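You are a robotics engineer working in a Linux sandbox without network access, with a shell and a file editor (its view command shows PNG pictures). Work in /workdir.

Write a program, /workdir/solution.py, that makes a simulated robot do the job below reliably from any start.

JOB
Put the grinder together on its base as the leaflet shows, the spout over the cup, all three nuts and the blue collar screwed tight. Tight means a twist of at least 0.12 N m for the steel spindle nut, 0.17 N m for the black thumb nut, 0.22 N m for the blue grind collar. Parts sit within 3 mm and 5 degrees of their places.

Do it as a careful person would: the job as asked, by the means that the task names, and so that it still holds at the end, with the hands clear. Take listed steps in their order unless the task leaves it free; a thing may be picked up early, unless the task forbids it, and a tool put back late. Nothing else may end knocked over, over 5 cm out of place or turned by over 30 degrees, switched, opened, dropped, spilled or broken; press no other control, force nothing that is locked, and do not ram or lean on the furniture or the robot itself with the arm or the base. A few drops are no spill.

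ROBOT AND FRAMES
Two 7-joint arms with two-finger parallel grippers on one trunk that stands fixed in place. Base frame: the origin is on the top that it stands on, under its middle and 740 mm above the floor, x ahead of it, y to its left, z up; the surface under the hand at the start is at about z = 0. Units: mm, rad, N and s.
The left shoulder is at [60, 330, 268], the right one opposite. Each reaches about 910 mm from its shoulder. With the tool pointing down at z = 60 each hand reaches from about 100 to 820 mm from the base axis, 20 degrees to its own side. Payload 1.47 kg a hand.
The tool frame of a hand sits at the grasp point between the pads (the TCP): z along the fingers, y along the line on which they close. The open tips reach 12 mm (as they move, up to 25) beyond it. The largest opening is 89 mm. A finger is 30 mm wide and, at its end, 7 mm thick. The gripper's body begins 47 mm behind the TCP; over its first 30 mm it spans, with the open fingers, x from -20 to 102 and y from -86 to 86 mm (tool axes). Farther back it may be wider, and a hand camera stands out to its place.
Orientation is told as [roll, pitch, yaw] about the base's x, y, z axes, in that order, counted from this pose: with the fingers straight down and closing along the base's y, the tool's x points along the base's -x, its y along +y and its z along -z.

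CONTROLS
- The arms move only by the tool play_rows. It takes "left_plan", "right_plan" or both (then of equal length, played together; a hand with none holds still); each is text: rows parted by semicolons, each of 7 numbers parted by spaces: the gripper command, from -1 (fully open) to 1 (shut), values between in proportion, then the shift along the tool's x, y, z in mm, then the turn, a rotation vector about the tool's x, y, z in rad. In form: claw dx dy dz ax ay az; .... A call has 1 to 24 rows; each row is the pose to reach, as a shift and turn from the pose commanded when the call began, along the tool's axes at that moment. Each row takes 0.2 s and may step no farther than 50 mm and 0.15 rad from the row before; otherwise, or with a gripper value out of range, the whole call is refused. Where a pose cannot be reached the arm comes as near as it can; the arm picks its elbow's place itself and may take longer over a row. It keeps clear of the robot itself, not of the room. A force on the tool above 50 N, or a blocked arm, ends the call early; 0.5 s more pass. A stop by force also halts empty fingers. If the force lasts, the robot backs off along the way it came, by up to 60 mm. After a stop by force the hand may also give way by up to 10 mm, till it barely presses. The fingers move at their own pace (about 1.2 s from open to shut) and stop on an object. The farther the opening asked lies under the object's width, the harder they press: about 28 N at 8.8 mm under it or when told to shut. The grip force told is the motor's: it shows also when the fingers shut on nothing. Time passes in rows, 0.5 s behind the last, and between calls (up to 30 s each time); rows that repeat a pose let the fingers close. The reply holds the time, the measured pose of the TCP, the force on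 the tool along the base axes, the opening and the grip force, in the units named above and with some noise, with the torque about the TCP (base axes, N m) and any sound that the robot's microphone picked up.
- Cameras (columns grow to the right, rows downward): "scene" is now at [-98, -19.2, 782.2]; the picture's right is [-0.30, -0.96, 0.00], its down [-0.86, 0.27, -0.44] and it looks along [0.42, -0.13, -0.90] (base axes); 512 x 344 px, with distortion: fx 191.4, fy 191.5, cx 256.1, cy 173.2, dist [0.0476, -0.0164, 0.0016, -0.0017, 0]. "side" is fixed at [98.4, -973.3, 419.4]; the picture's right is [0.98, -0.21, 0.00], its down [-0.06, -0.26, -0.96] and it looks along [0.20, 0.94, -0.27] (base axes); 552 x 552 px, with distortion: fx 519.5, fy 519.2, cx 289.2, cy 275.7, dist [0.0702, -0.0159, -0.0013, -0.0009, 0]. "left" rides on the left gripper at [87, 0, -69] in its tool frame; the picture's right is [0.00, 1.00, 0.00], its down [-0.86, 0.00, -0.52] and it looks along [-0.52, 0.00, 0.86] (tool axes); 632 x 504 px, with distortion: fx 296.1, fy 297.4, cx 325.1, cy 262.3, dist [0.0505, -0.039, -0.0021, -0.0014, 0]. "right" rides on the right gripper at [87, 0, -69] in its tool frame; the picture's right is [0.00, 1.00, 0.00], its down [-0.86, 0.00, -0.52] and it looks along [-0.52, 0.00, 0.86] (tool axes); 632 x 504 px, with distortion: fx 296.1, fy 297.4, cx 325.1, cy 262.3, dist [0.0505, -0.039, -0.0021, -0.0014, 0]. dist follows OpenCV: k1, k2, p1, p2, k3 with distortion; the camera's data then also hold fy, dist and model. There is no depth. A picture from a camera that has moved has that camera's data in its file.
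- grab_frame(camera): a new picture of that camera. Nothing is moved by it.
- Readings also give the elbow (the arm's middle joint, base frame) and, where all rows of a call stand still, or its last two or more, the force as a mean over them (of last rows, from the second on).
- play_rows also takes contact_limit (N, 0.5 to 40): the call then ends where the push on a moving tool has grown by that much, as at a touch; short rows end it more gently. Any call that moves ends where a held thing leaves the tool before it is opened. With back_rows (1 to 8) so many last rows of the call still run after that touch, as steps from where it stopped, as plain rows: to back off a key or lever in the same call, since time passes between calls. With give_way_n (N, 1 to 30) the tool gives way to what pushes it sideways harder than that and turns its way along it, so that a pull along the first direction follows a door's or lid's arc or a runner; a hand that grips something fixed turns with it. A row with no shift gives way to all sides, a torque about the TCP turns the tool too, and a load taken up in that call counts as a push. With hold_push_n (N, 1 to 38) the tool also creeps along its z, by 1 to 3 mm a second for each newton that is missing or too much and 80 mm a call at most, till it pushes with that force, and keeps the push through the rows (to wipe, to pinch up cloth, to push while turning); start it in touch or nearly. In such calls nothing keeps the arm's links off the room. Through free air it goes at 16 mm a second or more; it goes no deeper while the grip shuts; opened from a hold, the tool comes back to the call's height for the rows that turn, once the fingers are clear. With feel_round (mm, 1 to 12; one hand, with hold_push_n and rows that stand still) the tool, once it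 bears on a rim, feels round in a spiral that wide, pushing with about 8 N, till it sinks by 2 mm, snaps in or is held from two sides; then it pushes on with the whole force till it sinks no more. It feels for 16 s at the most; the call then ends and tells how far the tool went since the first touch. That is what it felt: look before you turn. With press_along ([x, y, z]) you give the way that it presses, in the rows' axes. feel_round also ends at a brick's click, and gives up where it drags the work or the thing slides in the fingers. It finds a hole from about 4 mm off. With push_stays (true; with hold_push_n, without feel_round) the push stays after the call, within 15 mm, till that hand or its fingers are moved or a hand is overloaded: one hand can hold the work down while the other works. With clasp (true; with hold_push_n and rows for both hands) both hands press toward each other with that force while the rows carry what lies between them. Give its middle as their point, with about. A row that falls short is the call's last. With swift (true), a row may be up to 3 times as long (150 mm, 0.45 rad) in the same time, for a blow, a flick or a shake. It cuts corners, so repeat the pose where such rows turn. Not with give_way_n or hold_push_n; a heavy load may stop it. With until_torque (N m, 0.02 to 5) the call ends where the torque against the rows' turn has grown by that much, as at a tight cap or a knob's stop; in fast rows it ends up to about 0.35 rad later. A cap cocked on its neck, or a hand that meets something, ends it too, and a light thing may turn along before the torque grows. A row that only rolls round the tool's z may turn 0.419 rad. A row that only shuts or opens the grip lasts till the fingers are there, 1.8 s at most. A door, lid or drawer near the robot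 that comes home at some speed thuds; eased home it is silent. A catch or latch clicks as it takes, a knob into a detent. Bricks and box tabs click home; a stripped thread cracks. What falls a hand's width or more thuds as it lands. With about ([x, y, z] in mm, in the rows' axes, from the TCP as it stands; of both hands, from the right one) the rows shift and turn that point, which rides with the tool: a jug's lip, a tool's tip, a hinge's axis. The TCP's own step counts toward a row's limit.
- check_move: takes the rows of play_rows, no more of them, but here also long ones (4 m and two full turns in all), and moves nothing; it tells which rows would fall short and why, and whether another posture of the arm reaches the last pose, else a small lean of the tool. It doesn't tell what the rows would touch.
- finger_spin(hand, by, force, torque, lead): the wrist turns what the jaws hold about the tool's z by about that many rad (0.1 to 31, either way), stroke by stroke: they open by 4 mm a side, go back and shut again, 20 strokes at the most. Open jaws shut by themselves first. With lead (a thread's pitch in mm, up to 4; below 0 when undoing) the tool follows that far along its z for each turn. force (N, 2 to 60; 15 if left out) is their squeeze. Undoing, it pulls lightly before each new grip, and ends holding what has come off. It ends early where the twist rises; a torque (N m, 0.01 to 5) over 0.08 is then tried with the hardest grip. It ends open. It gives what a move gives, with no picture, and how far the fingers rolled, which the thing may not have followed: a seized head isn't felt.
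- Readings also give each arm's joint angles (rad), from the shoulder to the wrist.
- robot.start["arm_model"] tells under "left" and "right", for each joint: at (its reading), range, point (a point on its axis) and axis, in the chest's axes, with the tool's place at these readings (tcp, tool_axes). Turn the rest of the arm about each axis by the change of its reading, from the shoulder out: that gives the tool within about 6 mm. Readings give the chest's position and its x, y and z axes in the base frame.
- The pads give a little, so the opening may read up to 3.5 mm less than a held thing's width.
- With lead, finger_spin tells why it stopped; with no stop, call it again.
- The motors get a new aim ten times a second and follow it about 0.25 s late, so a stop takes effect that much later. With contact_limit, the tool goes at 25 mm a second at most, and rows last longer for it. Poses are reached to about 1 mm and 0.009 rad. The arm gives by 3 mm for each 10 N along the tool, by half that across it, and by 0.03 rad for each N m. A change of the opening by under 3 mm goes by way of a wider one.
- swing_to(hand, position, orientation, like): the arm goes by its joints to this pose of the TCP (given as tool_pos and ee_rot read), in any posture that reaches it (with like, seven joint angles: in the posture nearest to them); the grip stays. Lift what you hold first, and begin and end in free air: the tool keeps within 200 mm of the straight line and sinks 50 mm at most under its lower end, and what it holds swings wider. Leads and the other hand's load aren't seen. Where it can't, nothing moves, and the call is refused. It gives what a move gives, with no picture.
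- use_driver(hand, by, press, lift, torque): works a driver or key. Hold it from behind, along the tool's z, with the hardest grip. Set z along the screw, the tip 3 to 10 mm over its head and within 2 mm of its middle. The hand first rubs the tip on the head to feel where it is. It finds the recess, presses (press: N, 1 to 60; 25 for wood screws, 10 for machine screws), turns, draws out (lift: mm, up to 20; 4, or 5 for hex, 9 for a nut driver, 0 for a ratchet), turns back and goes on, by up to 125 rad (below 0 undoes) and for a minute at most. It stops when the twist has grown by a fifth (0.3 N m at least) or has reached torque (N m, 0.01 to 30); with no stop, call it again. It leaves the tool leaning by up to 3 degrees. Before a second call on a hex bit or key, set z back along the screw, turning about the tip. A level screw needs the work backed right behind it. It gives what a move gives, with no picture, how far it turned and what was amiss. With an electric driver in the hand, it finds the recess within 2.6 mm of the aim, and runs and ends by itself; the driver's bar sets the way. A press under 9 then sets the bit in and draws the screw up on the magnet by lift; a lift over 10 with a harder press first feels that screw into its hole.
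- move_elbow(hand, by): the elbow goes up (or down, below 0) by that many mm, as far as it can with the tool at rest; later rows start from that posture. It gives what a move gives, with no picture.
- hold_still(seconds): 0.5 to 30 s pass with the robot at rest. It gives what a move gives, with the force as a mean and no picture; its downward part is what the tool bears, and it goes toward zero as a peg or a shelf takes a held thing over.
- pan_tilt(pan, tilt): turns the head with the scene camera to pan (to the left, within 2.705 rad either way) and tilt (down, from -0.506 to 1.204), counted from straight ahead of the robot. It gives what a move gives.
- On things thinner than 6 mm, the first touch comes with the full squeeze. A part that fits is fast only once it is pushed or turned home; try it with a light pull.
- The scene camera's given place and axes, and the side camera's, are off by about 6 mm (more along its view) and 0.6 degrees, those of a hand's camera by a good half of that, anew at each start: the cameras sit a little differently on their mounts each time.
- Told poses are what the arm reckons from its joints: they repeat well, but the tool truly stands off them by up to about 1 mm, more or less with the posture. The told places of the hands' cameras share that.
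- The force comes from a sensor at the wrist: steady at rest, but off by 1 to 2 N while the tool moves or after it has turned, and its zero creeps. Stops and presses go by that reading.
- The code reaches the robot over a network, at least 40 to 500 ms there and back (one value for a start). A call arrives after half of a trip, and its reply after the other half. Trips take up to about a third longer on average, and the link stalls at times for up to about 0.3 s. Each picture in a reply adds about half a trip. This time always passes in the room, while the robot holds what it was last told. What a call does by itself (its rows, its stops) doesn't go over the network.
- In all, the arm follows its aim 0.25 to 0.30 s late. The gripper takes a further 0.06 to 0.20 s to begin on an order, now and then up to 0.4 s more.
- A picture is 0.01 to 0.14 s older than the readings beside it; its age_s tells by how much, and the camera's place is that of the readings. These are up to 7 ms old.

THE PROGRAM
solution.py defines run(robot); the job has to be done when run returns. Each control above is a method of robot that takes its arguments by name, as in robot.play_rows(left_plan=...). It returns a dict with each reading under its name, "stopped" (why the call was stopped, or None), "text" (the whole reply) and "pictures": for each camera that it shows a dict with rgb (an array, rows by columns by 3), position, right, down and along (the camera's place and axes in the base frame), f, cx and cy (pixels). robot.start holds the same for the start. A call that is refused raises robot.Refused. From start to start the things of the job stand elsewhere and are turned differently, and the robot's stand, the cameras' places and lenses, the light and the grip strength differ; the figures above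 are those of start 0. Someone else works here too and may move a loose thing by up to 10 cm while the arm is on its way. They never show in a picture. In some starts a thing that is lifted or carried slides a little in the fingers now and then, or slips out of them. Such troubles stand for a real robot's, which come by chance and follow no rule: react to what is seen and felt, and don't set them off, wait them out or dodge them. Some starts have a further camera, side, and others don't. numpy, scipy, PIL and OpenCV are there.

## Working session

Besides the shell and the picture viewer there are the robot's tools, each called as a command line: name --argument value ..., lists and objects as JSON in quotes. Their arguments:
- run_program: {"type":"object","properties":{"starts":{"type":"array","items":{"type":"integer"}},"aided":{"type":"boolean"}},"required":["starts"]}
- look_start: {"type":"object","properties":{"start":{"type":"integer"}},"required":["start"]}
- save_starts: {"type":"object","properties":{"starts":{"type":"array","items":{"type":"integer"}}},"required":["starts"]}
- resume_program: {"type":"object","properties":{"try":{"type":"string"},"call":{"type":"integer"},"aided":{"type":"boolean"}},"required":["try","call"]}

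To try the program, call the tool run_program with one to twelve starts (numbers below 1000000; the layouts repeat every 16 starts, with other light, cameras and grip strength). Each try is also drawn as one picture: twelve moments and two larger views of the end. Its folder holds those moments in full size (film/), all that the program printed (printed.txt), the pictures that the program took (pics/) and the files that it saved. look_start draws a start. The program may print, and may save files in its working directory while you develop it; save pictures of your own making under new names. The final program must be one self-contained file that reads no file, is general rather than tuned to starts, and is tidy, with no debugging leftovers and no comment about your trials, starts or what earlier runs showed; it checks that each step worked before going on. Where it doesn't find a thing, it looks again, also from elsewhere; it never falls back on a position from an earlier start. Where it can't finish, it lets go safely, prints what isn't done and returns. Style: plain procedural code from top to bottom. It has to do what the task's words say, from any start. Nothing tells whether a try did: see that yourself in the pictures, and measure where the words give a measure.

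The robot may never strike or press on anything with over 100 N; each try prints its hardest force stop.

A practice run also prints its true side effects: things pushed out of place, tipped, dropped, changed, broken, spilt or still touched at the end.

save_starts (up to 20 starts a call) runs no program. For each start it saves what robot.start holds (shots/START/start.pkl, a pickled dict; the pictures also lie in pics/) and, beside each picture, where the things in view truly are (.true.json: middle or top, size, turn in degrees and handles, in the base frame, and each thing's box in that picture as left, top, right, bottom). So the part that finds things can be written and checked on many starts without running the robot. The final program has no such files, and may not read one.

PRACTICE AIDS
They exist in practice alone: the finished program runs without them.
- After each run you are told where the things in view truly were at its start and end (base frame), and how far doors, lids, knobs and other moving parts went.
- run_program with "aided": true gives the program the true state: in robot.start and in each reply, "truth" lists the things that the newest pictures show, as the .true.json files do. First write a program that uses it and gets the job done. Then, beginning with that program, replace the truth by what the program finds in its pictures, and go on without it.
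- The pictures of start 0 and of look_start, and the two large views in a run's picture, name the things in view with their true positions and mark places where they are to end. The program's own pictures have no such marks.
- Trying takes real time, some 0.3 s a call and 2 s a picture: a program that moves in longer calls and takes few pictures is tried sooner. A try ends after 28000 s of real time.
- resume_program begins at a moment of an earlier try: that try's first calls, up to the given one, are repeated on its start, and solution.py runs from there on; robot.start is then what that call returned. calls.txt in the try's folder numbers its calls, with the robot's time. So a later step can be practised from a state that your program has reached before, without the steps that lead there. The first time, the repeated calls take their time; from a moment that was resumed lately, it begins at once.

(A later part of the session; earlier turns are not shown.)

```bash
cd /workdir && cat src/4_room.py
```

```text
# ---------------------------------------------------------------- room
# Obstacles are upright cylinders: rows of x, y, radius and top. A stance of a
# hand is x, y, z of the TCP, the bearing of its camera, and its tilt that way.

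def part_cylinders(kind, pose):
    radius = np.hypot(radius_of(kind), np.sin(pose[4]) * height_of(kind) / 2)
    cylinders = [(*middle(kind, pose)[:2], radius, hull(kind, pose)[:, 2].max())]
    if kind == 'housing':
        limbs = [(0, y, 12) for y in (-68, -44, 44, 68)] + [(-61, 0, 22), (-42, 0, 22)]
        cylinders += [(x, y, 16, z) for x, y, z in to_world(pose, limbs)]
    return np.array(cylinders)


def grinder_cylinders():
    box = [(x, y, 12, BOX_TOP) for x in np.linspace(-39, 39, 5) for y in np.linspace(-74, 74, 9)]
    box += [(-CUP_OFFSET, 0, 42, 14), (0, 0, 24, 84.7), (0, 0, 5, 143), (0, STUD_OFFSET, 5, 98), (0, -STUD_OFFSET, 5, 98)]
    fitted = [part_cylinders(kind, upright(seat, z)) for kind, seat, z in job['fitted']]
    cylinders = np.concatenate([box, *fitted])
    return np.c_[to_world(job['base'], with_z(cylinders[:, :2], 0))[:, :2], cylinders[:, 2:]]


def robot_cylinders():
    feet = [(*shoulder, radius, top) for shoulder in SHOULDER.values() for radius, top in ((63, 15), (46, 300))]
    return np.array([*feet, (0, 0, 30, 500)])


def clearance(points, cylinders):
    points = points.reshape(-1, 1, 3)
    beside = np.linalg.norm(points[..., :2] - cylinders[:, :2], axis=-1) - cylinders[:, 2]
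    return np.maximum(beside, points[..., 2] - cylinders[:, 3]).min()


def behind_base(points):
    return to_local(job['base'], points)[..., 0]


def leaflet_height(points):
    """The leaflet leans back behind the base: its height under these points, below zero in front of it."""
    return np.minimum(1.5 * (behind_base(points) - 190), 270)


def near_wall(points):
    return behind_base(points).max() > 395


def tool_axes(stance):
    cos, sin = unit(stance[3])
    return np.array([[cos, sin, 0], [sin, -cos, 0], [0, 0, -1]]) @ turn([0, stance[4], 0])


def tip_length(gap):
    """How far the fingertips reach beyond the TCP at this opening."""
    return np.sqrt(55 ** 2 - (gap / 2 - 9) ** 2) - 30


def hand_points(stance, gap):
    """Points on the fingers, the gripper's body, the camera and the wrist."""
    tip = tip_length(gap)
    fingers = [(x, side * (gap / 2 + out), z) for x in (-15, 0, 15) for side in (-1, 1)
               for out, z in ((0, tip), (7, tip), (14, tip - 20), (27, tip - 46), (42, -47))]
    camera = [(x, y, -47) for x in (40, 60, 80, 102) for y in (-22, 0, 22)]
    wrist = [with_z(48 * AROUND[::4], z) for z in (-120, -165, -210, -255)]
    body = with_z(AROUND[::4] * (38, 55), -77)
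    return np.concatenate([fingers, camera, body, *wrist]) @ tool_axes(stance).T + stance[:3]


def load_points(stance):
    return (job['load']['foot'] + job['load']['shape']) @ tool_axes(stance).T + stance[:3]


def carrying(hand):
    return job['load'] is not None and job['load']['hand'] == hand


def headroom(hand, stance):
    """The lowest TCP height at which the hand and its load pass well over everything there."""
    points = hand_points(stance, job['opening'][hand])
    if carrying(hand):
        points = np.concatenate([points, load_points(stance)])
    cylinders = grinder_cylinders()
    near = np.linalg.norm(points[:, None, :2] - cylinders[:, :2], axis=-1) < cylinders[:, 2] + 20
    under = np.maximum((near * cylinders[:, 3]).max(-1), leaflet_height(points)).clip(height_of('hopper'))
    return stance[2] + (under + 14 - points[:, 2]).max()


def loose_parts():
    """Give each part that is still loose the best sighting that overlaps no better one. A fallen part may lean on one."""
    wanted, parts, taken = list(job['loose']), [], np.array([(0, 0, 0, 0)])
    for _, kind, pose in sorted(job['sightings'], key=lambda sighting: -sighting[0]):
        if kind in wanted:
            own = part_cylinders(kind, pose)
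            gaps = np.linalg.norm(own[:, None, :2] - taken[:, :2], axis=-1) - taken[:, 2]
            if (gaps - own[:, None, 2] * (kind not in job['fallen'])).min() > -5:
                wanted.remove(kind)
                parts.append((kind, pose))
                taken = np.concatenate([taken, own])
    return parts


def obstacles(but_at=(np.inf, np.inf)):
    """Everything on the table except the part at this place."""
    parts = [part_cylinders(kind, pose) for kind, pose in loose_parts() if apart(kind, pose, but_at) > 15]
    return np.concatenate([grinder_cylinders(), robot_cylinders(), *parts])


# ---------------------------------------------------------------- moving

def command(control, **arguments):
    reply = getattr(job['robot'], control)(**arguments)
    open('replies.txt', 'a').write(f"\n>>> {control} {str(arguments)[:1800]}\n{reply['text']}\n")  # dev
    if 'clock' in reply:
        job['readings'] = reply
    if reply.get('stopped'): note('  stop', control, reply['stopped'][:150])  # dev
    if 'sound' in reply['text'] or 'microphone' in reply['text']: note('  SOUND', [l for l in reply['text'].split('\n') if 'sound' in l or 'micro' in l])  # dev
    return reply


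def reading(hand, name):
    return np.array(job['readings'][f'{hand}_{name}'], float)


def tool_now(hand):
    axes = Rotation.from_euler('xyz', reading(hand, 'ee_rot')).as_matrix() * (-1, 1, -1)
    return reading(hand, 'tool_pos'), axes


def stance_now(hand):
    position, axes = tool_now(hand)
    return np.array([*position, heading(axes[:, 1]) + np.pi / 2, np.arcsin(axes[2, 0])])


def plan_text(hand, moves):
    claw = np.clip(1 - 2 * job['opening'][hand] / OPEN, -1, 1)
    return {f'{hand}_plan': '; '.join(' '.join(f'{value:.4f}' for value in (claw, *move)) for move in moves)}


def moves_to(hand, stances):
    position, axes = tool_now(hand)
    return [(*(stance[:3] - position) @ axes, *Rotation.from_matrix(axes.T @ tool_axes(stance)).as_rotvec())
            for stance in stances]


def play(hand, moves, **guards):
    return command('play_rows', **plan_text(hand, moves), **guards)['stopped']


def stay(hand, **guards):
    return play(hand, np.zeros((2, 6)), **guards)


def set_fingers(hand, gap):
    job['opening'][hand] = gap
    stay(hand)


def come_to(hand, stance, within):
    miss = stance_now(hand) - stance
    return np.linalg.norm(miss[:3]) < within and abs(wrap(miss[3])) < within / 60


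def follow(hand, stances, step=42, **guards):
    """Go through the stances in straight lines, as far as the arm can. Returns why it was stopped, if it was."""
    while True:
        corners = np.array([stance_now(hand), *stances])
        corners[:, 3] = np.unwrap(corners[:, 3])
        path = []
        for start, end in zip(corners, corners[1:]):
            rows = max(np.linalg.norm((end - start)[:3]) / step, np.linalg.norm((end - start)[3:]) / 0.13)
            path += list(np.linspace(start, end, int(rows) + 2)[1:])
        piece, stances = path[:23], path[23:]
        stopped = play(hand, moves_to(hand, piece + piece[-1:]), **guards)
        if stopped or not stances or not come_to(hand, piece[-1], 30):
            return stopped


def lower(hand, stance, limit=4):
    """Go gently down to the stance, or till something is touched."""
    follow(hand, [stance], step=6, contact_limit=limit)


def at_height(stance, z):
    return np.array([stance[0], stance[1], z, stance[3], stance[4]])


def drawn_back(stance, by):
    return np.r_[stance[:3] - by * tool_axes(stance)[:, 2], stance[3:]]


def bearing(hand, xy):
    return heading(xy[:2] - SHOULDER[hand])


def reach_to(hand, xy):
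    return np.linalg.norm(xy[:2] - SHOULDER[hand])


def nearer_hand(xy):
    return min(SHOULDER, key=lambda hand: reach_to(hand, xy))


def wrist_reach(hand, stance):
    return reach_to(hand, stance[:3] - 280 * tool_axes(stance)[:, 2])


def arc(hand, start, goal):
    """Stances from start to goal round the shoulder, the way that the wrist can roll."""
    ends = np.array([[bearing(hand, end), reach_to(hand, end), end[2], wrap(end[3] - bearing(hand, end)), end[4]]
                     for end in (start, goal)])
    roll = -INWARD[hand] * reading(hand, 'joint angles')[6]
    ends[0, 3] = roll + wrap(ends[0, 3] - roll)
    sweep, stretch, _, twist, lean = ends[1] - ends[0]
    count = int(max(np.hypot(sweep * ends[:, 1].max(), stretch) / 36, np.hypot(sweep + twist, lean) / 0.125)) + 2
    return np.array([(*SHOULDER[hand] + reach * unit(angle), z, angle + roll, tilt)
                     for angle, reach, z, roll, tilt in np.linspace(*ends, count)])


def round_the_cup(path):
    """The same way, bent so that it does not cross the cup."""
    u, v, _ = to_local(job['base'], path[:, :3]).T
    if job['fitted'] and u[0] < -CUP_OFFSET / 2 < u[-1]:
        side = np.sign(v[np.argmin(abs(u + CUP_OFFSET))])
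        berth = np.sqrt(np.maximum(75 ** 2 - (u + CUP_OFFSET) ** 2, 0))
        v[1:-1] = np.where(berth > 0, side * np.maximum(side * v, berth), v)[1:-1]
        path[:, :2] = to_world(job['base'], np.c_[u, v, u])[:, :2]
    return path


def out_to(hand, stance, reach):
    """The stance, moved away from the shoulder if it is nearer than this."""
    return np.r_[SHOULDER[hand] + max(reach_to(hand, stance), reach) * unit(bearing(hand, stance)), stance[2:]]


def route(hand, goal):
    """Stances from here to the goal that pass over everything. A load is carried no higher than it needs.

    There is no room for the hand right under the shoulder, so it goes in and out of there on a slant.
    """
    now = stance_now(hand)
    path = arc(hand, out_to(hand, now, NEAREST), out_to(hand, goal, NEAREST))
    if carrying(hand):
        path = round_the_cup(path)
        path[1:-1, 2] = 0
    needed = np.maximum(maximum_filter([headroom(hand, stance) for stance in path], 3), path[:, 2])
    path[:, 2] = np.minimum(np.maximum.accumulate(needed), np.maximum.accumulate(needed[::-1])[::-1])
    if reach_to(hand, now) < NEAREST:
        path = np.r_[[drawn_back(now, 25)], path]
    elif path[0, 2] < now[2] + 3:
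        path = path[1:]
    return [*path, goal] if np.linalg.norm((path[-1] - goal)[:3]) > 1 else [*path[:-1], goal]


def in_reach(hand, stances):
    stances = stances[:-3][::len(stances) // 20 + 1] + stances[-3:]
    try:
        text = command('check_move', **plan_text(hand, moves_to(hand, stances)))['text']
    except job['robot'].Refused:
        return False
    if 'fall short' in text: note('  check', stances[-1], text[:200])  # dev
    return 'fall short' not in text


def ranked(options):
    """The stances of (merit, stance) options, the best first."""
    return [stance for _, stance in sorted(options, key=lambda option: -option[0])]


def first_in_reach(hand, stances):
    """The first of the stances that the arm can come to, or None. Those like one that fails are passed over."""
    for _ in range(25):
        if stances and in_reach(hand, route(hand, drawn_back(stances[0], 25)) + [drawn_back(stances[0], 5)]):
            return stances[0]
        stances = [stance for stance in stances if (abs(stance - stances[0]) > (60, 60, 60, 0.5, 0.1)).any()]
    return None


def travel(hand, goal):
    """Returns whether the hand came to the goal. An arm that falls short is straightened and sent once more."""
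    for again in (False, True):
        if again:
            straighten(hand)
        if follow(hand, route(hand, goal)):
            return False
        if come_to(hand, goal, 6):
            return True
        note('  travel miss', hand, goal, stance_now(hand) - goal, reading(hand, 'joint angles'))  # dev
    return False


def swing(hand, stance):
    """Go by the joints to a stance in free air, ending with the elbow up. Returns whether that was possible."""
    reach = reach_to(hand, stance)
    like = [INWARD[hand] * bearing(hand, stance), np.interp(reach, (150, 370, 700), (-0.8, -0.25, 1.0)), 0,
            np.interp(reach, (150, 370, 700), (2.9, 2.4, 0.9)), 0, 1,
            -INWARD[hand] * wrap(stance[3] - bearing(hand, stance))]
    orientation = Rotation.from_matrix(tool_axes(stance) * (-1, 1, -1)).as_euler('xyz')
    try:
        return not command('swing_to', hand=hand, position=stance[:3].tolist(), orientation=orientation.tolist(),
                           like=[float(angle) for angle in like])['stopped']
    except job['robot'].Refused:
        note('  swing refused', hand, stance)  # dev
        return False


def straighten(hand):
    """Bring the elbow back to the top, high over the table, at an easy reach and away from the trunk."""
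    stance = stance_now(hand)
    inward = min(INWARD[hand] * bearing(hand, stance), FARTHEST_IN)
    stance[:2] = high_stance(hand, inward, np.clip(reach_to(hand, stance), 235, 620))[:2]
    stance[4] *= carrying(hand)
    stance[2] = max(stance[2], headroom(hand, stance) + 50)
    before = reading(hand, 'joint angles')  # dev
    follow(hand, route(hand, stance))
    swing(hand, stance)
    note('  straighten', before, reading(hand, 'joint angles'))  # dev


def tidy_elbow(hand):
    """Straighten an arm whose elbow has wandered. Returns whether it had."""
    wandered = abs(reading(hand, 'joint angles')[[2, 4]]).max() > 0.4
    if wandered:
        straighten(hand)
    return wandered


def high_stance(hand, inward, reach, tilt=0.0):
    angle = INWARD[hand] * inward
    return np.array([*SHOULDER[hand] + reach * unit(angle), HIGH, angle, tilt])


def clear_of_wall(hand, inward, reach):
    """Whether the hand can swing out to this bearing without coming near the wall."""
    return not any(near_wall(hand_points(high_stance(hand, angle, reach), OPEN)) for angle in np.linspace(1, inward, 9))


def parking(hand):
    inward = next((angle for angle in np.arange(-0.7, 1, 0.2) if clear_of_wall(hand, angle, 260)), 1)
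    return high_stance(hand, inward, 260)


def park(hand):
    goal = parking(hand)
    if np.linalg.norm((stance_now(hand) - goal)[:3]) > 20:
        job['opening'][hand] = OPEN
        if not (travel(hand, goal) or travel(hand, goal)):
            raise RuntimeError(f'the {hand} arm cannot be moved out of the way')
        tidy_elbow(hand)


def take_turn(hand):
    park('left' if hand == 'right' else 'right')
    tidy_elbow(hand)
```

```bash
cd /workdir && sed -n 1,360p src/5_job.py
```

```text
# ---------------------------------------------------------------- looking

def picture(hand, tag=''):
    """A hand camera's picture, its place tied to the TCP's reading so that both share the arm's errors."""
    raw = command('grab_frame', camera=hand)['pictures'][hand]
    keep(tag, hand, raw)  # dev
    pic = develop(raw)
    pic['eye'] = reading(hand, 'tool_pos') - pic['axes'] @ TCP_IN_CAMERA
    return remount(pic, job['mount'][hand])


def look_stance(hand, xy, yaw, z, back=LOOK_BACK):
    """A stance, at least this high, from which the camera looks steeply down on a place."""
    place = xy - back * unit(yaw)
    place = SHOULDER[hand] + max(reach_to(hand, place), 225) * unit(bearing(hand, place))
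    stance = np.array([*place, z, yaw, 0])
    return at_height(stance, max(z, headroom(hand, stance)))


def find_base_roughly():
    pic = develop(job['robot'].start['pictures']['scene'])
    for pan, tilt in ((0, 1.1), (0.6, 1.0), (-0.6, 1.0), (0, 0.7), (None, None)):
        score, pose = sight_base(pic, np.array([375, 0]), 600)
        note('scene base', score, pose)  # dev
        if score > 0.45:
            return pose
        if pan is not None:
            command('pan_tilt', pan=pan, tilt=tilt)
            pic = develop(command('grab_frame', camera='scene')['pictures']['scene'])
    raise RuntimeError('the base was not found')


def fit_base(pic, spans=(4, 3, 2, 1.5, 1.5)):
    """Update the base's pose from a picture. Returns whether its outline showed there.

    A housing in the fingers hides one edge of the box, so the studs are used as well.
    """
    edges = studded_box_edges if job['load'] and job['load']['kind'] == 'housing' else box_edges
    pose, quality = fit([pic], edges, job['base'], [3, 3, 0, 0, 0, 0.03], spans)
    note('  base', (pose - job['base'])[[0, 1, 5]] * (1, 1, 57.3), round(quality, 2))  # dev
    if quality > 0.5:
        job['base'] = pose
    return quality > 0.5


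def find_base(hand):
    """Look for the base from high above the place where it was last seen."""
    for aside in (0, 1.2, -1.2):
        xy = job['base'][:2]
        travel(hand, look_stance(hand, xy, bearing(hand, xy) + aside, HIGH))
        pic = picture(hand, 'findbase')
        score, pose = sight_base(pic, xy, 240)
        note('  sight base', score, pose)  # dev
        if score > 0.3:
            before = job['base']
            job['base'] = upright(pose, 0, before[5] + wrap(2 * (pose[5] - before[5])) / 2)
            if fit_base(pic, (8, 5, 3, 2, 2)) or score > 0.55:
                return
            job['base'] = before
    raise RuntimeError('the base is not to be seen')


def calibrate(hand):
    """Find how the camera sits on its mount from two pairs of opposite views of the bare base."""
    pics = []
    for quarter, (back, z) in enumerate(2 * [(LOOK_BACK, 215), (10, 185)]):
        yaw = bearing(hand, job['base']) + (quarter - 1.5) * np.pi / 2
        travel(hand, np.array([*job['base'][:2] - back * unit(yaw), z, yaw, 0]))
        pics.append(picture(hand, 'cal'))
    slack = [5, 5, 0, 0, 0, 0.05, 3, 3, 3, 0.01, 0.01, 0.01]
    rough = [fit(pics, box_edges, np.r_[job['base'], shift, np.zeros(3)], slack, (20, 14, 10, 7, 5, 3))[0]
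             for shift in (np.zeros(3), *4 * np.eye(3), *-4 * np.eye(3))]
    numbers, quality = best(fit(pics, bare_base_edges, start, slack, (4, 3, 2, 1.5, 1.5)) for start in rough)
    note('calibrated', hand, numbers * np.r_[1, 1, 1, 1, 1, 57.3, 1, 1, 1, 1e3, 1e3, 1e3], quality)  # dev
    if quality > 0.55:
        job['base'], job['mount'][hand] = numbers[:6], numbers[6:]
    return quality > 0.55


def trust(kind, xy):
    """What a sighting counts for at a place: less by the leaflet and where it came to nothing, none out of reach."""
    behind = behind_base(with_z(xy, 0))
    if behind > 320 or xy[0] < -20 or reach_to(nearer_hand(xy), xy) > 780:
        return 0
    doubts = [share for name, place, share in job['misses'] if name == kind and np.linalg.norm(place - xy) < 15]
    return np.prod(doubts) * (0.7 if behind > 200 else 1)


def fallen_sightings(pic, kind, centre, reach):
    """What may be this part, fallen on the table or on the base, where nothing else is known to be in the picture."""
    known = [part_cylinders(name, pose) for name, pose in loose_parts()
             if name != kind and merit_of(pose) > 0.8 * sure_merit(name)]
    known = np.concatenate([*known, grinder_cylinders() - (0, 0, 3, 3), robot_cylinders()])

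    def open_to_view(spot):
        ray = np.linspace(spot + (0, 0, 4), pic['eye'], 80)
        return behind_base(spot) < 203 and trust(kind, spot[:2]) > 0.3 and clearance(ray, known) > 3

    on_table = likely_spots(pic, kind, centre, reach, 0)
    on_base = likely_spots(pic, kind, job['base'][:2], 100, BOX_TOP)
    on_base = on_base[(abs(to_local(job['base'], on_base)[:, :2]) < BOX_HALF).all(-1)]
    spots = [*filter(open_to_view, on_table)][:3] + [*filter(open_to_view, on_base)][:1]
    sightings = [sight_fallen([pic], kind, spot, 4) for spot in spots]
    return [sighting for sighting, spot in zip(sightings, spots) if open_to_view(with_z(middle(*sighting[1:])[:2], spot[2]))]


def remember(sightings):
    """Weigh new sightings by their places and keep those that still count. Returns these."""
    weighed = [(merit * trust(kind, middle(kind, pose)[:2]), kind, pose) for merit, kind, pose in sightings]
    kept = [(merit, kind, pose) for merit, kind, pose in weighed if merit > 0.55 * sure_merit(kind)]
    job['sightings'] += kept
    return kept


def take_stock(pic, centre, reach):
    """Add what a picture shows about a place to the sightings; older ones in plain view count for less."""
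    fixed = np.concatenate([grinder_cylinders(), robot_cylinders()])

    def in_view(kind, pose):
        radius, z = RINGS[kind][0]
        rim = to_world(pose, with_z(radius * AROUND, z))
        ray = np.linspace(rim.mean(0), pic['eye'], 50)
        return (abs(pose[:2] - centre).max() < reach - radius and clearance(np.r_[ray, [pose[:3]]], fixed) > 0
                and in_frame(pic, project(pic, rim), True).all())

    job['sightings'] = [(merit * (0.8 if in_view(kind, pose) else 1), kind, pose)
                        for merit, kind, pose in job['sightings']]
    standing = sight_parts(pic, dict.fromkeys(job['loose']), centre, reach)
    fresh = remember([(merit, kind, pose) for merit, kind, pose in standing if in_view(kind, pose)])
    for kind in job['fallen'].intersection(job['loose']):
        fresh += remember(fallen_sightings(pic, kind, centre, reach))
    return fresh


def merit_of(pose):
    return next(merit for merit, _, sighted in job['sightings'] if sighted is pose)


def sure_merit(kind):
    """A sighting this good is no chance likeness. The clear hopper never shows well."""
    return 0.24 if kind == 'hopper' else 0.4


def forget(xy, within):
    job['sightings'] = [(merit, kind, pose) for merit, kind, pose in job['sightings'] if apart(kind, pose, xy) > within]


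def look_round(hand, stance):
    job['opening'][hand] = OPEN
    travel(hand, stance)
    pic = picture(hand, 'survey')
    take_stock(pic, pic['eye'][:2] + 0.4 * pic['eye'][2] * pic['axes'][:2, 2], 440)


def views(hand, listed):
    """The listed survey views, drawn in or left out where they would come near the leaflet or the wall."""
    stances = []
    for inward, reach, tilt in listed:
        while reach > 250 and behind_base(high_stance(hand, inward, reach + CAMERA_OUT)[:3]) > 270:
            reach -= 20
        if clear_of_wall(hand, inward, reach):
            stances.append(high_stance(hand, inward, reach, tilt))
    return stances


def look_over(xy):
    """Take stock of the table round a place from high above it."""
    hand = nearer_hand(xy)
    tilt = 0.3 * (reach_to(hand, xy) > 400)
    inward = min(INWARD[hand] * bearing(hand, xy), FARTHEST_IN)
    take_turn(hand)
    for stance in views(hand, [(inward, np.clip(reach_to(hand, xy) + 20 - 250 * tilt, 250, 560), tilt)]):
        look_round(hand, stance)


def places_of(kind, share=0.0):
    """The poses of the loose parts of a kind that were seen with this share of a sure merit."""
    return [pose for name, pose in loose_parts() if name == kind and merit_of(pose) > share * sure_merit(kind)]


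def search(kind, near):
    """Look for a part from one view after another, the nearest to a place first, till it is fairly seen."""
    for hand in sorted(SHOULDER, key=lambda hand: reach_to(hand, near)):
        for stance in sorted(views(hand, SURVEY + MORE_VIEWS), key=lambda view: np.linalg.norm(view[:2] - near)):
            if places_of(kind, 0.8):
                return
            take_turn(hand)
            look_round(hand, stance)


def whereabouts(kind, near):
    """Where a loose part is believed to be. One that is not seen standing anywhere may have fallen."""
    for _ in range(2):
        if kind in job['fallen'] or not places_of(kind):
            search(kind, near)
        if places_of(kind):
            return min(places_of(kind, 0.7) or places_of(kind), key=lambda pose: apart(kind, pose, near))
        job['fallen'].add(kind)
    raise RuntimeError(f'the {kind} was not found')


# ---------------------------------------------------------------- picking up

def hold_on(kind, pose, yaw):
    """The width of a part where a hand with this bearing takes it, and the place for the fingers' lowest point."""
    if not toppled(pose):
        return GRIP[kind][0], pose[:3] + (0, 0, GRIP[kind][1])
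    across = unit(yaw + np.pi / 2)
    sides = hull(kind, pose)[:, :2] @ across
    band = to_world(pose, (0, 0, np.mean([z for r, z in OUTLINE[kind] if r == radius_of(kind)])))
    band[:2] += across * ((sides.min() + sides.max()) / 2 - band[:2] @ across)
    width = 2 * radius_of(kind) if kind == 'housing' else np.ptp(sides)
    return width, with_z(band[:2], max(band[2] - 9, lowest(kind, pose) + 2))


def opening_for(kind, pose, yaw=0.0):
    """Close by an arm's foot the fingers have to open wide, to pass on either side of it."""
    return OPEN if reach_to(nearer_hand(pose), pose) < 112 else min(hold_on(kind, pose, yaw)[0] + 16, OPEN)


def grip_stance(kind, pose, yaw, tilt):
    """The stance that puts the pads on a part. A hand that tilts takes it near the fingertips' lower corner."""
    width, place = hold_on(kind, pose, yaw)
    side = np.sign(tilt) or int(toppled(pose))
    stance = np.array([*place[:2] - 6 * side * np.cos(2 * tilt) * unit(yaw), place[2] - abs(side), yaw, tilt])
    stance[:3] -= tool_axes(stance) @ (-15 * side, 0, tip_length(width))
    return stance


def within_tilts(tilt):
    return np.clip(tilt, min(TILTS), max(TILTS))


def level_tilt(kind, pose, grip):
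    """The tilt to which the hand has to go from this grip to stand the part upright. Held by its ends, it cannot."""
    axis = axes_of(pose)[:, 2]
    if abs(axis[:2] @ unit(grip[3] + np.pi / 2)) > 0.1:
        return None
    lean = np.arctan2(axis[:2] @ unit(grip[3]) + 1e-6, axis[2])
    return grip[4] + (lean % np.pi if kind in EITHER_WAY_UP and lean < -1 else lean)


def grips_for(hand, kind, pose):
    """Grips on a part, the best first. Room counts, and a plumb hand, though near its own foot it has to tilt."""
    xy = middle(kind, pose)[:2]
    around, out = obstacles(xy), bearing(hand, xy)
    around = around[around[:, 3] > lowest(kind, pose) + 2]
    liked = pose[5] if kind == 'housing' else out + 0.5 * wrap(job['base'][5] - out)
    rolls = np.arange(-3, 3.01, 0.2)
    if abs(np.sin(pose[4])) > 0.1:
        rolls = wrap(pose[5] - out + np.pi / 2 * np.arange(0, 4, 1 + (kind == 'housing'))).clip(-3.04, 3.04)
    rights_itself = 0.5 * np.arctan2(2 * max(r for r, z in OUTLINE[kind] if z == 0), height_of(kind))
    options = []
    for tilt in TILTS:
        for roll in rolls:
            grip = grip_stance(kind, pose, out + roll, tilt)
            points = hand_points(grip, opening_for(kind, pose, grip[3]))
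            if wrist_reach(hand, grip) > 212 and points[:, 2].min() > max(lowest(kind, pose) - 1, 0) and not near_wall(points):
                level, room = level_tilt(kind, pose, grip), clearance(points, around)
                merit = min(room, 14) + 8 * min(room, 0) - 2 * abs(wrap(out + roll - liked))
                merit += 0.2 * np.clip((points[:, 2] - leaflet_height(points)).min(), -50, 30)
                merit -= 12 * abs(tilt) + 8 * (tilt != 0)
                merit -= 45 if level is None else 40 * max(abs(level - within_tilts(level)) - rights_itself, 0)
                merit -= sum(8 + 20 * (abs(wrap(failed[3] - grip[3])) < 0.5) for failed in job['failed grips']
                             if failed[4] == tilt and np.linalg.norm((failed - grip)[:2]) < 40)
                options.append((merit, grip))
    return ranked(options)


def close_look(hand, kind, pose, yaws, back):
    """A picture from over a part, at the first of the bearings that has room, and higher where the arm cannot come in."""
    xy, top = middle(kind, pose)[:2], hull(kind, pose)[:, 2].max()
    for yaw in [*yaws, *bearing(hand, xy) + np.array([0, 0.7, -0.7, 1.4, -1.4])]:
        stance = look_stance(hand, xy, yaw, top + 85, back)
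        points = hand_points(stance, OPEN)
        if clearance(points, robot_cylinders()) > 10 and not near_wall(points):
            break
    aside = np.linalg.norm(stance[:2] + CAMERA_OUT * unit(stance[3]) - xy) + radius_of(kind)
    stance[2] = max(stance[2], top + 1.5 * aside - 60)
    travel(hand, stance)
    if tidy_elbow(hand):
        travel(hand, stance)
    return picture(hand, 'close ' + kind)


def examine(hand, kind, pose, pic):
    """How a fallen part lies, from a picture of it and two more from the sides, or None if it is not that part."""
    place = middle(kind, pose)
    pics = [pic] + [close_look(hand, kind, pose, bearing(hand, place) + side * np.array([1.6, 1.0]), 0) for side in (-1, 1)]
    merit, _, pose = sight_fallen(pics, kind, with_z(place[:2], BOX_TOP * (place[2] > BOX_TOP)), 8)
    note('  examined', round(merit, 2), middle(kind, pose), 'lean', round(pose[4] * 57.3), 'lowest', round(lowest(kind, pose), 1))  # dev
    if 'truth' in job: note('    truth', [(t['centre'], t['tilt']) for t in job['truth'] if t['name'].startswith(NAME[kind])])  # dev
    rivals = [merit_of(other) for name, other in loose_parts() if name != kind and apart(name, other, place[:2]) < 12]
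    if merit < max([0.8 * sure_merit(kind), *rivals]):
        return None
    forget(place[:2], 20)
    pose[2] -= lowest(kind, pose) * (lowest(kind, pose) < 2)
    job['sightings'].append((max(merit, sure_merit(kind) + 0.1), kind, pose))
    return pose


def approach(kind):
    """Bring a hand over a loose part and see it from close by. Returns the hand, the part's pose and a grip."""
    near = job['base'][:2]
    for _ in range(20):
        pose = whereabouts(kind, near)
        near = middle(kind, pose)[:2]
        hand = nearer_hand(near)
        take_turn(hand)
        job['opening'][hand] = OPEN if kind in job['fallen'] else opening_for(kind, pose)
        pic = close_look(hand, kind, pose, [grip[3] for grip in grips_for(hand, kind, pose) if grip[4] == 0], LOOK_BACK)
        forget(near, 20)
        fresh = take_stock(pic, near, 150)
        note('  close', near, [(round(m, 2), k, (middle(k, p)[:2] - near).round(1).tolist(), round(p[2]), round(p[4] * 57.3)) for m, k, p in sorted(fresh, key=lambda s: -s[0]) if np.linalg.norm(p[:2] - near) < 30 or k == kind][:4])  # dev
        if kind in job['fallen']:
            seen = [(place, merit) for merit, name, place in fresh if name == kind and apart(kind, place, near) < 35]
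            pose = examine(hand, kind, best([(pose, 0), *seen])[0], pic)
        else:
            seen = [place for place in places_of(kind, 0.7) if any(place is sighting[2] for sighting in fresh)]
            pose = min(seen, key=lambda place: apart(kind, place, near), default=None)
            if pose is not None and apart(kind, pose, near) > 8:
                near = middle(kind, pose)[:2]
                continue
        grip = None if pose is None else first_in_reach(hand, grips_for(hand, kind, pose))
        if grip is not None:
            note('  grip', kind, hand, 'r', round(reach_to(hand, pose)), 'roll', round(wrap(grip[3] - bearing(hand, pose)), 1), 'tilt', grip[4], 'room', round(clearance(hand_points(grip, opening_for(kind, pose, grip[3])), obstacles(middle(kind, pose)[:2]))))  # dev
            return hand, pose, grip
        job['misses'].append((kind, near, 0.6))
        forget(near, 20)
        look_over(near)
    raise RuntimeError(f'the {kind} could not be made out or reached')


def load_pose():
    """Where the part in the fingers is, by the arm's readings."""
    load = job['load']
    position, axes = tool_now(load['hand'])
    foot = position + axes @ load['foot']
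    return upright(foot, foot[2], stance_now(load['hand'])[3] + load['turned'])


def load_stance(xy, z, yaw, tilt=0.0):
    """The stance that puts the foot of the part in the fingers at this place."""
    stance = np.array([*xy, z, yaw, tilt])
    stance[:3] -= tool_axes(stance) @ job['load']['foot']
    return stance


def pattern(pic, pixels):
    """The fine run of the edges at each set of pixels, as unit vectors that can be compared."""
    field = edge_field(pic['image'], pic['grain'])
    values = sample(dict(image=field - cv2.GaussianBlur(field, (0, 0), 5)), pixels).reshape(len(pixels), -1)
    return values / np.linalg.norm(values, axis=1, keepdims=True)


def follow_slide(pic):
    """Measure how far the held part has slid since it was gripped. Returns whether it is still held well."""
    load = job['load']
```

```bash
cd /workdir && sed -n 361,700p src/5_job.py
```

```text
    likeness = pattern(pic, load['pixels']) @ load['pattern']
    slide = SLIDES[likeness.argmax()]
    note('  slid', slide, round(likeness.max(), 2), 'next', round(likeness[abs(SLIDES - slide) > 2].max(), 2), reading(load['hand'], 'finger_gap'))  # dev
    if likeness.max() < 0.13:
        return False
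    load['foot'] = load['gripped'] + slide * load['down']
    return height_of(load['kind']) - GRIP[load['kind']][1] - slide > 2.5


def holding():
    return -8 < reading(job['load']['hand'], 'finger_gap') - job['load']['width'] < 5


def grasp(hand, kind, pose, grip):
    """Come down on a part and shut the fingers. Returns whether it is in them."""
    width = hold_on(kind, pose, grip[3])[0]
    job['opening'][hand] = opening = opening_for(kind, pose, grip[3])
    depth = tip_length(width) - ((hull(kind, pose) - grip[:3]) @ tool_axes(grip)[:, 2]).min()
    travel(hand, drawn_back(grip, depth + 10))
    for _ in range(2):
        if np.linalg.norm((stance_now(hand) - grip)[:3]) > 2.5:
            lower(hand, grip)
    slack = [2, 2, 0, 0, 0, 0.05 * (kind == 'housing' or toppled(pose))]
    seen, quality = fit_part([picture(hand, 'low ' + kind)], kind, pose, slack, (6, 4, 2, 2))
    position, axes = tool_now(hand)
    note('  low', (pose[:3] - position) @ axes, 'dz', round(position[2] - grip[2], 1), 'shift', (seen - pose)[:3] @ axes, round(quality, 2))  # dev
    there = quality > 0.6 * sure_merit(kind) and np.linalg.norm((seen - pose)[:2]) < 4
    if position[2] > grip[2] + 2 + 3 * toppled(pose) or not (there or toppled(pose)):
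        return False
    set_fingers(hand, 0)
    gap = reading(hand, 'finger_gap')
    if toppled(pose) and gap > 3:
        width = gap + 2
    if not -8 < gap - width < 5:
        note('  gap', gap)  # dev
        set_fingers(hand, opening)
        job['misses'].append((kind, middle(kind, pose)[:2], 0.85))
        return False
    pic = picture(hand, 'shut ' + kind)
    position, axes = tool_now(hand)
    foot = (pose[:3] - position) @ axes * (1, toppled(pose), 1)
    seen, quality = fit_part([pic], kind, np.r_[position + axes @ foot, pose[3:]], slack, (4, 3, 2, 1.5))
    note('  shut', reading(hand, 'finger_gap'), foot, 'shift', (seen[:3] - position) @ axes - foot, round((seen[5] - pose[5]) * 57.3, 1), round(quality, 2))  # dev
    shift = (seen[:3] - position) @ axes - foot
    foot[0] += shift[0] * (1.6 < abs(shift[0]) < 4)
    pixels = project(pic, to_world(seen, skin(kind, to_local(seen, pic['eye']))) - SLIDES[:, None, None] * (0, 0, 1))
    job['load'] = dict(hand=hand, kind=kind, width=width, taken=pose, level=level_tilt(kind, pose, grip),
                       foot=foot, gripped=foot, shape=(hull(kind, pose) - pose[:3]) @ axes, down=-axes[2],
                       turned=seen[5] - stance_now(hand)[3], pixels=np.float32(pixels),
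                       pattern=pattern(pic, pixels[SLIDES == 0])[0])
    forget(middle(kind, pose)[:2], radius_of(kind) + 10)
    job['loose'].remove(kind)
    return True


def release():
    width = job['load']['width']
    set_fingers(job['load']['hand'], min(width + (5 if width < 15 else 12), OPEN))


def let_go():
    release()
    job['load'] = None


def free_places(hand, tilt):
    """Stances at this tilt that stand the part in the fingers on a free piece of the table, the best first."""
    now, around, options = stance_now(hand), obstacles(), []
    for spot in to_world(job['base'], with_z(grid((-50, 0), 400, 30), 0)).reshape(-1, 3):
        if -230 < behind_base(spot) < 130 and spot[0] > 100 and reach_to(hand, spot) < 520:
            for roll in (0, -1.2, 1.2, -2, 2, -2.9, 2.9) if tilt else (0,):
                stance = load_stance(spot[:2], 0, bearing(hand, spot) + roll, tilt)
                if reach_to(nearer_hand(spot), spot) > 260 and 230 < wrist_reach(hand, stance) < 600:
                    points = np.concatenate([hand_points(stance, job['load']['width'] + 12), load_points(stance)])
                    lift = np.array([0, 0, -points[:, 2].min()])
                    room = min(clearance(points + lift, around), clearance(load_points(stance), around) - 15,
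                               (points[:, 2] + lift[2] - leaflet_height(points)).min())
                    effort = 0.03 * np.linalg.norm(spot[:2] - now[:2]) + 2 * abs(roll - wrap(now[3] - bearing(hand, now)))
                    options.append((min(room, 18) - effort, at_height(stance, stance[2] + lift[2])))
    return ranked(options)


def set_down():
    """Stand the part in the fingers on the table, as nearly upright as the hand can turn it."""
    hand = job['load']['hand']
    stances = free_places(hand, within_tilts(job['load']['level'] or 0))
    for _ in range(3):
        stance = first_in_reach(hand, stances)
        if stance is None or not holding():
            break
        travel(hand, at_height(stance, headroom(hand, stance)))
        for _ in range(2):
            if holding() and stance_now(hand)[2] > stance[2] + 2:
                lower(hand, at_height(stance, stance[2] - 1))
        note('  set down', stance, stance_now(hand) - stance, reading(hand, 'finger_gap'))  # dev
        if stance_now(hand)[2] < stance[2] + 15:
            break
        stances = [other for other in stances if np.linalg.norm((other - stance)[:2]) > 70]
    give_up_load()


def give_up_load():
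    """Open the fingers and count the part as loose again. One that has left them is looked for along its way."""
    kind, taken, held = job['load']['kind'], job['load']['taken'], holding()
    xy = load_points(stance_now(job['load']['hand'])).mean(0)[:2]
    let_go()
    job['loose'].append(kind)
    if toppled(taken) or not held:
        job['fallen'].add(kind)
    if held:
        job['sightings'].append((1.0, kind, upright(xy, 0, taken[5])))
    else:
        note('  LOST', kind, 'between', taken[:2], xy)  # dev
        job['sightings'] = [(merit, name, pose) for merit, name, pose in job['sightings']
                            if name != kind or (kind == 'thumb nut' and merit > sure_merit(kind))]
        for share in (0.2, 0.8):
            look_over(taken[:2] + share * (xy - taken[:2]))


def pick_up(kind):
    for _ in range(10):
        hand, pose, grip = approach(kind)
        if not grasp(hand, kind, pose, grip):
            job['failed grips'].append(grip)
        elif grip[4] or toppled(pose):
            set_down()
        else:
            return hand
    raise RuntimeError(f'the {kind} could not be picked up')


# ---------------------------------------------------------------- fitting on

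def seat_xy(seat):
    return to_world(job['base'], (*seat, 0))[:2]


def work_yaw(kind):
    """The camera points to the back of the base, but away from the box where the cup goes in."""
    return job['base'][5] + np.pi * (kind == 'cup')


def look_at_base(hand, kind, seat, tag):
    """A picture from above a seat in which the base has been measured, or None if the load was lost on the way."""
    for _ in range(3):
        stance = look_stance(hand, seat_xy(seat), work_yaw(kind), 215)
        if job['load'] and kind != 'cup':
            stance[:2] = seat_xy(seat)
            stance[2] = max(215, headroom(hand, stance))
        travel(hand, stance)
        if job['load'] and not holding():
            return None
        pic = picture(hand, tag + kind)
        if fit_base(pic):
            return pic
        find_base(hand)
    raise RuntimeError('the base cannot be measured')


def fitted_offset(pic, kind, seat, z):
    """How far a picture shows a fitted part from its seat, and how clearly."""
    expected = upright(seat_xy(seat), z, job['base'][5])
    pose, quality = fit_part([pic], kind, expected, [1.5, 1.5, 0, 0, 0, 0.03 * (kind == 'housing')], (4, 3, 2, 1.5))
    return pose[:2] - expected[:2], quality


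def insert(hand, xy, yaw, entry, rest):
    """Lower the held part onto its seat, feeling for the way in if it catches. Returns whether it rests there."""
    kind = job['load']['kind']
    travel(hand, load_stance(xy, entry + 6, yaw))
    if not (holding() and follow_slide(picture(hand, 'above ' + kind))):
        return False
    for _ in range(3):
        if np.linalg.norm(load_pose()[:2] - xy) > 0.3:
            follow(hand, [load_stance(xy, entry + 3, yaw)])
    note('  above', load_pose()[:2] - xy, wrap(stance_now(hand)[3] - yaw) * 57.3)  # dev
    for attempt in range(4):
        if attempt == 2:
            stay(hand, hold_push_n=8, feel_round=4)
            xy = load_pose()[:2]
        else:
            lower(hand, load_stance(xy, rest - 1.5, yaw), 4 + attempt)
        note('  insert', attempt, load_pose()[:3] - (*xy, rest), reading(hand, 'force'))  # dev
        if load_pose()[2] > rest + 2 and holding():
            follow_slide(picture(hand, 'caught ' + kind))
        if load_pose()[2] < rest + 2 or not holding():
            return holding()
    return False


def regain(hand, xy, rest):
    """Feel for a part that has left the fingers right over its seat. Returns whether it is held again there."""
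    if np.linalg.norm(load_pose()[:2] - xy) > 6:
        return False
    job['load']['foot'] = job['load']['gripped']
    release()
    stance = load_stance(xy, rest, stance_now(hand)[3])
    follow(hand, [at_height(stance, stance_now(hand)[2])])
    lower(hand, stance)
    set_fingers(hand, 0)
    note('  regain', load_pose()[:3] - (*xy, rest), reading(hand, 'finger_gap'))  # dev
    return load_pose()[2] < rest + 2 and holding()


def twist_borne(hand, kind, enough):
    """Turn a nut on in small steps with the hardest grip. Returns the highest twist felt, stopping at enough."""
    zero, twist = reading(hand, 'torque')[2], 0.0
    set_fingers(hand, 0)
    felt = []  # dev
    for _ in range(24):
        play(hand, 2 * [(0, 0, 0, 0, 0, 0.004 + 18 / GRIP[kind][0] ** 2)])
        twist = max(twist, reading(hand, 'torque')[2] - zero)
        felt.append(round(reading(hand, 'torque')[2] - zero, 2))  # dev
        if twist >= enough:
            break
    set_fingers(hand, GRIP[kind][0] + 10)
    note('  twist', felt, 'zero', zero, reading(hand, 'torque')[2])  # dev
    return twist


def screw_home(hand, kind):
    pitch, home, wanted = THREAD[kind]
    start, rolled = load_pose(), 0.0
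    needed = 2 * np.pi * (start[2] - home) / pitch
    for _ in range(8):
        reply = command('finger_spin', hand=hand, by=float(np.clip(needed + 8 - rolled, 6, 31)), force=20,
                        torque=1.4 * wanted, lead=pitch)
        rolled += abs(reply.get('fingers rolled', 0))
        job['opening'][hand] = GRIP[kind][0] + 10
        note('  spin', reply.get('fingers rolled'), reply.get('strokes'), 'foot', load_pose()[:3] - start[:3], 'left', needed - rolled, stance_now(hand)[4], reading(hand, 'joint angles'))  # dev
        roll = -INWARD[hand] * reading(hand, 'joint angles')[6]
        follow(hand, [load_stance(start[:2], np.interp(rolled, (0, needed), (start[2], home)),
                                  stance_now(hand)[3] + max(-1.8 - roll, 0))])
        if reply['stopped']:
            twist = twist_borne(hand, kind, 1.2 * wanted)
            if twist >= 1.2 * wanted:
                print(f'the {kind} bears a twist of {twist:.2f} N m')
                return
        if rolled > needed + 25:
            break
    raise RuntimeError(f'the {kind} does not come tight')


def aim_at(pic, seat, host):
    """The place of a seat. One inside a fitted part lies where the picture shows that part."""
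    if not host:
        return seat_xy(seat)
    offset, quality = fitted_offset(pic, *next(part for part in job['fitted'] if part[0] == host))
    note('  host', offset, round(quality, 2))  # dev
    return seat_xy(seat) + 0.8 * offset * (quality > 0.6 * sure_merit(host))


def bring_to_seat(kind, seat, entry, rest, host):
    """Fetch a part and lower it onto its seat. Returns the hand that still holds it there."""
    for _ in range(8):
        hand = job['load']['hand'] if job['load'] else pick_up(kind)
        pic = look_at_base(hand, kind, (0, 0), 'over ')
        if pic is None:
            seated = False
        elif follow_slide(pic):
            yaw = job['base'][5] - job['load']['turned'] if kind == 'housing' else work_yaw(kind)
            seated = insert(hand, aim_at(pic, seat, host), yaw, entry, rest)
        else:
            note('  SLID')  # dev
            set_down()
            continue
        if seated or not holding() and regain(hand, seat_xy(seat), rest):
            return hand
        if not holding():
            give_up_load()
    raise RuntimeError(f'the {kind} does not go onto its seat')


def fit_on(kind, seat, entry, rest, host):
    note('STEP', kind)  # dev
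    hand = bring_to_seat(kind, seat, entry, rest, host)
    try:
        if kind in THREAD:
            screw_home(hand, kind)
            rest = THREAD[kind][1]
    finally:
        let_go()
        job['fitted'].append((kind, seat, rest))
    offset, quality = fitted_offset(look_at_base(hand, kind, seat, 'placed '), kind, seat, rest)
    note('  placed', offset, round(quality, 2))  # dev
    if np.linalg.norm(offset) > 3 or quality < 0.5 * sure_merit(kind):
        note('  NOT SEEN ON SEAT')  # dev
        return  # dev
        raise RuntimeError(f'the {kind} is not seen on its seat')


# ---------------------------------------------------------------- the job

def get_ready():
    """Find the base, calibrate both hand cameras on it and survey the table."""
    job['base'] = find_base_roughly()
    if not swing('left', parking('left')):
        park('left')
    swing('right', high_stance('right', bearing('right', job['base']), 320))
    for hand in ('right', 'left'):
        take_turn(hand)
        for _ in range(3):
            find_base(hand)
            if calibrate(hand):
                break
        else:
            raise RuntimeError(f'the {hand} camera cannot be calibrated')
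        for stance in views(hand, SURVEY):
            look_round(hand, stance)
    note('stock', [(kind, pose[:2].round().tolist(), round(next(m for m, k, p in job['sightings'] if p is pose), 2)) for kind, pose in loose_parts()])  # dev


def withdraw():
    if job['load']:
        set_down()
    for hand in sorted(SHOULDER, key=lambda hand: np.linalg.norm(stance_now(hand)[:2] - job['base'][:2])):
        park(hand)


def run(robot):
    job.update(robot=robot, readings=robot.start, base=None, load=None, fitted=[], sightings=[], misses=[], fallen=set(),
               loose=[step[0] for step in STEPS], opening=dict.fromkeys(SHOULDER, OPEN),
               mount={hand: np.zeros(6) for hand in SHOULDER})
    job['failed grips'] = []
    done = 0
    try:
        get_ready()
        for step in STEPS[:LAST]:
            fit_on(*step)
            done += 1
        print('the grinder is put together')
    except (RuntimeError, robot.Refused) as trouble:
        print(f'stopped: {trouble}; not done:', ', '.join(step[0] for step in STEPS[done:]))
    try:
        if job['base'] is not None:
            withdraw()
    except (RuntimeError, robot.Refused) as trouble:
        print('the hands could not be withdrawn:', trouble)
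```

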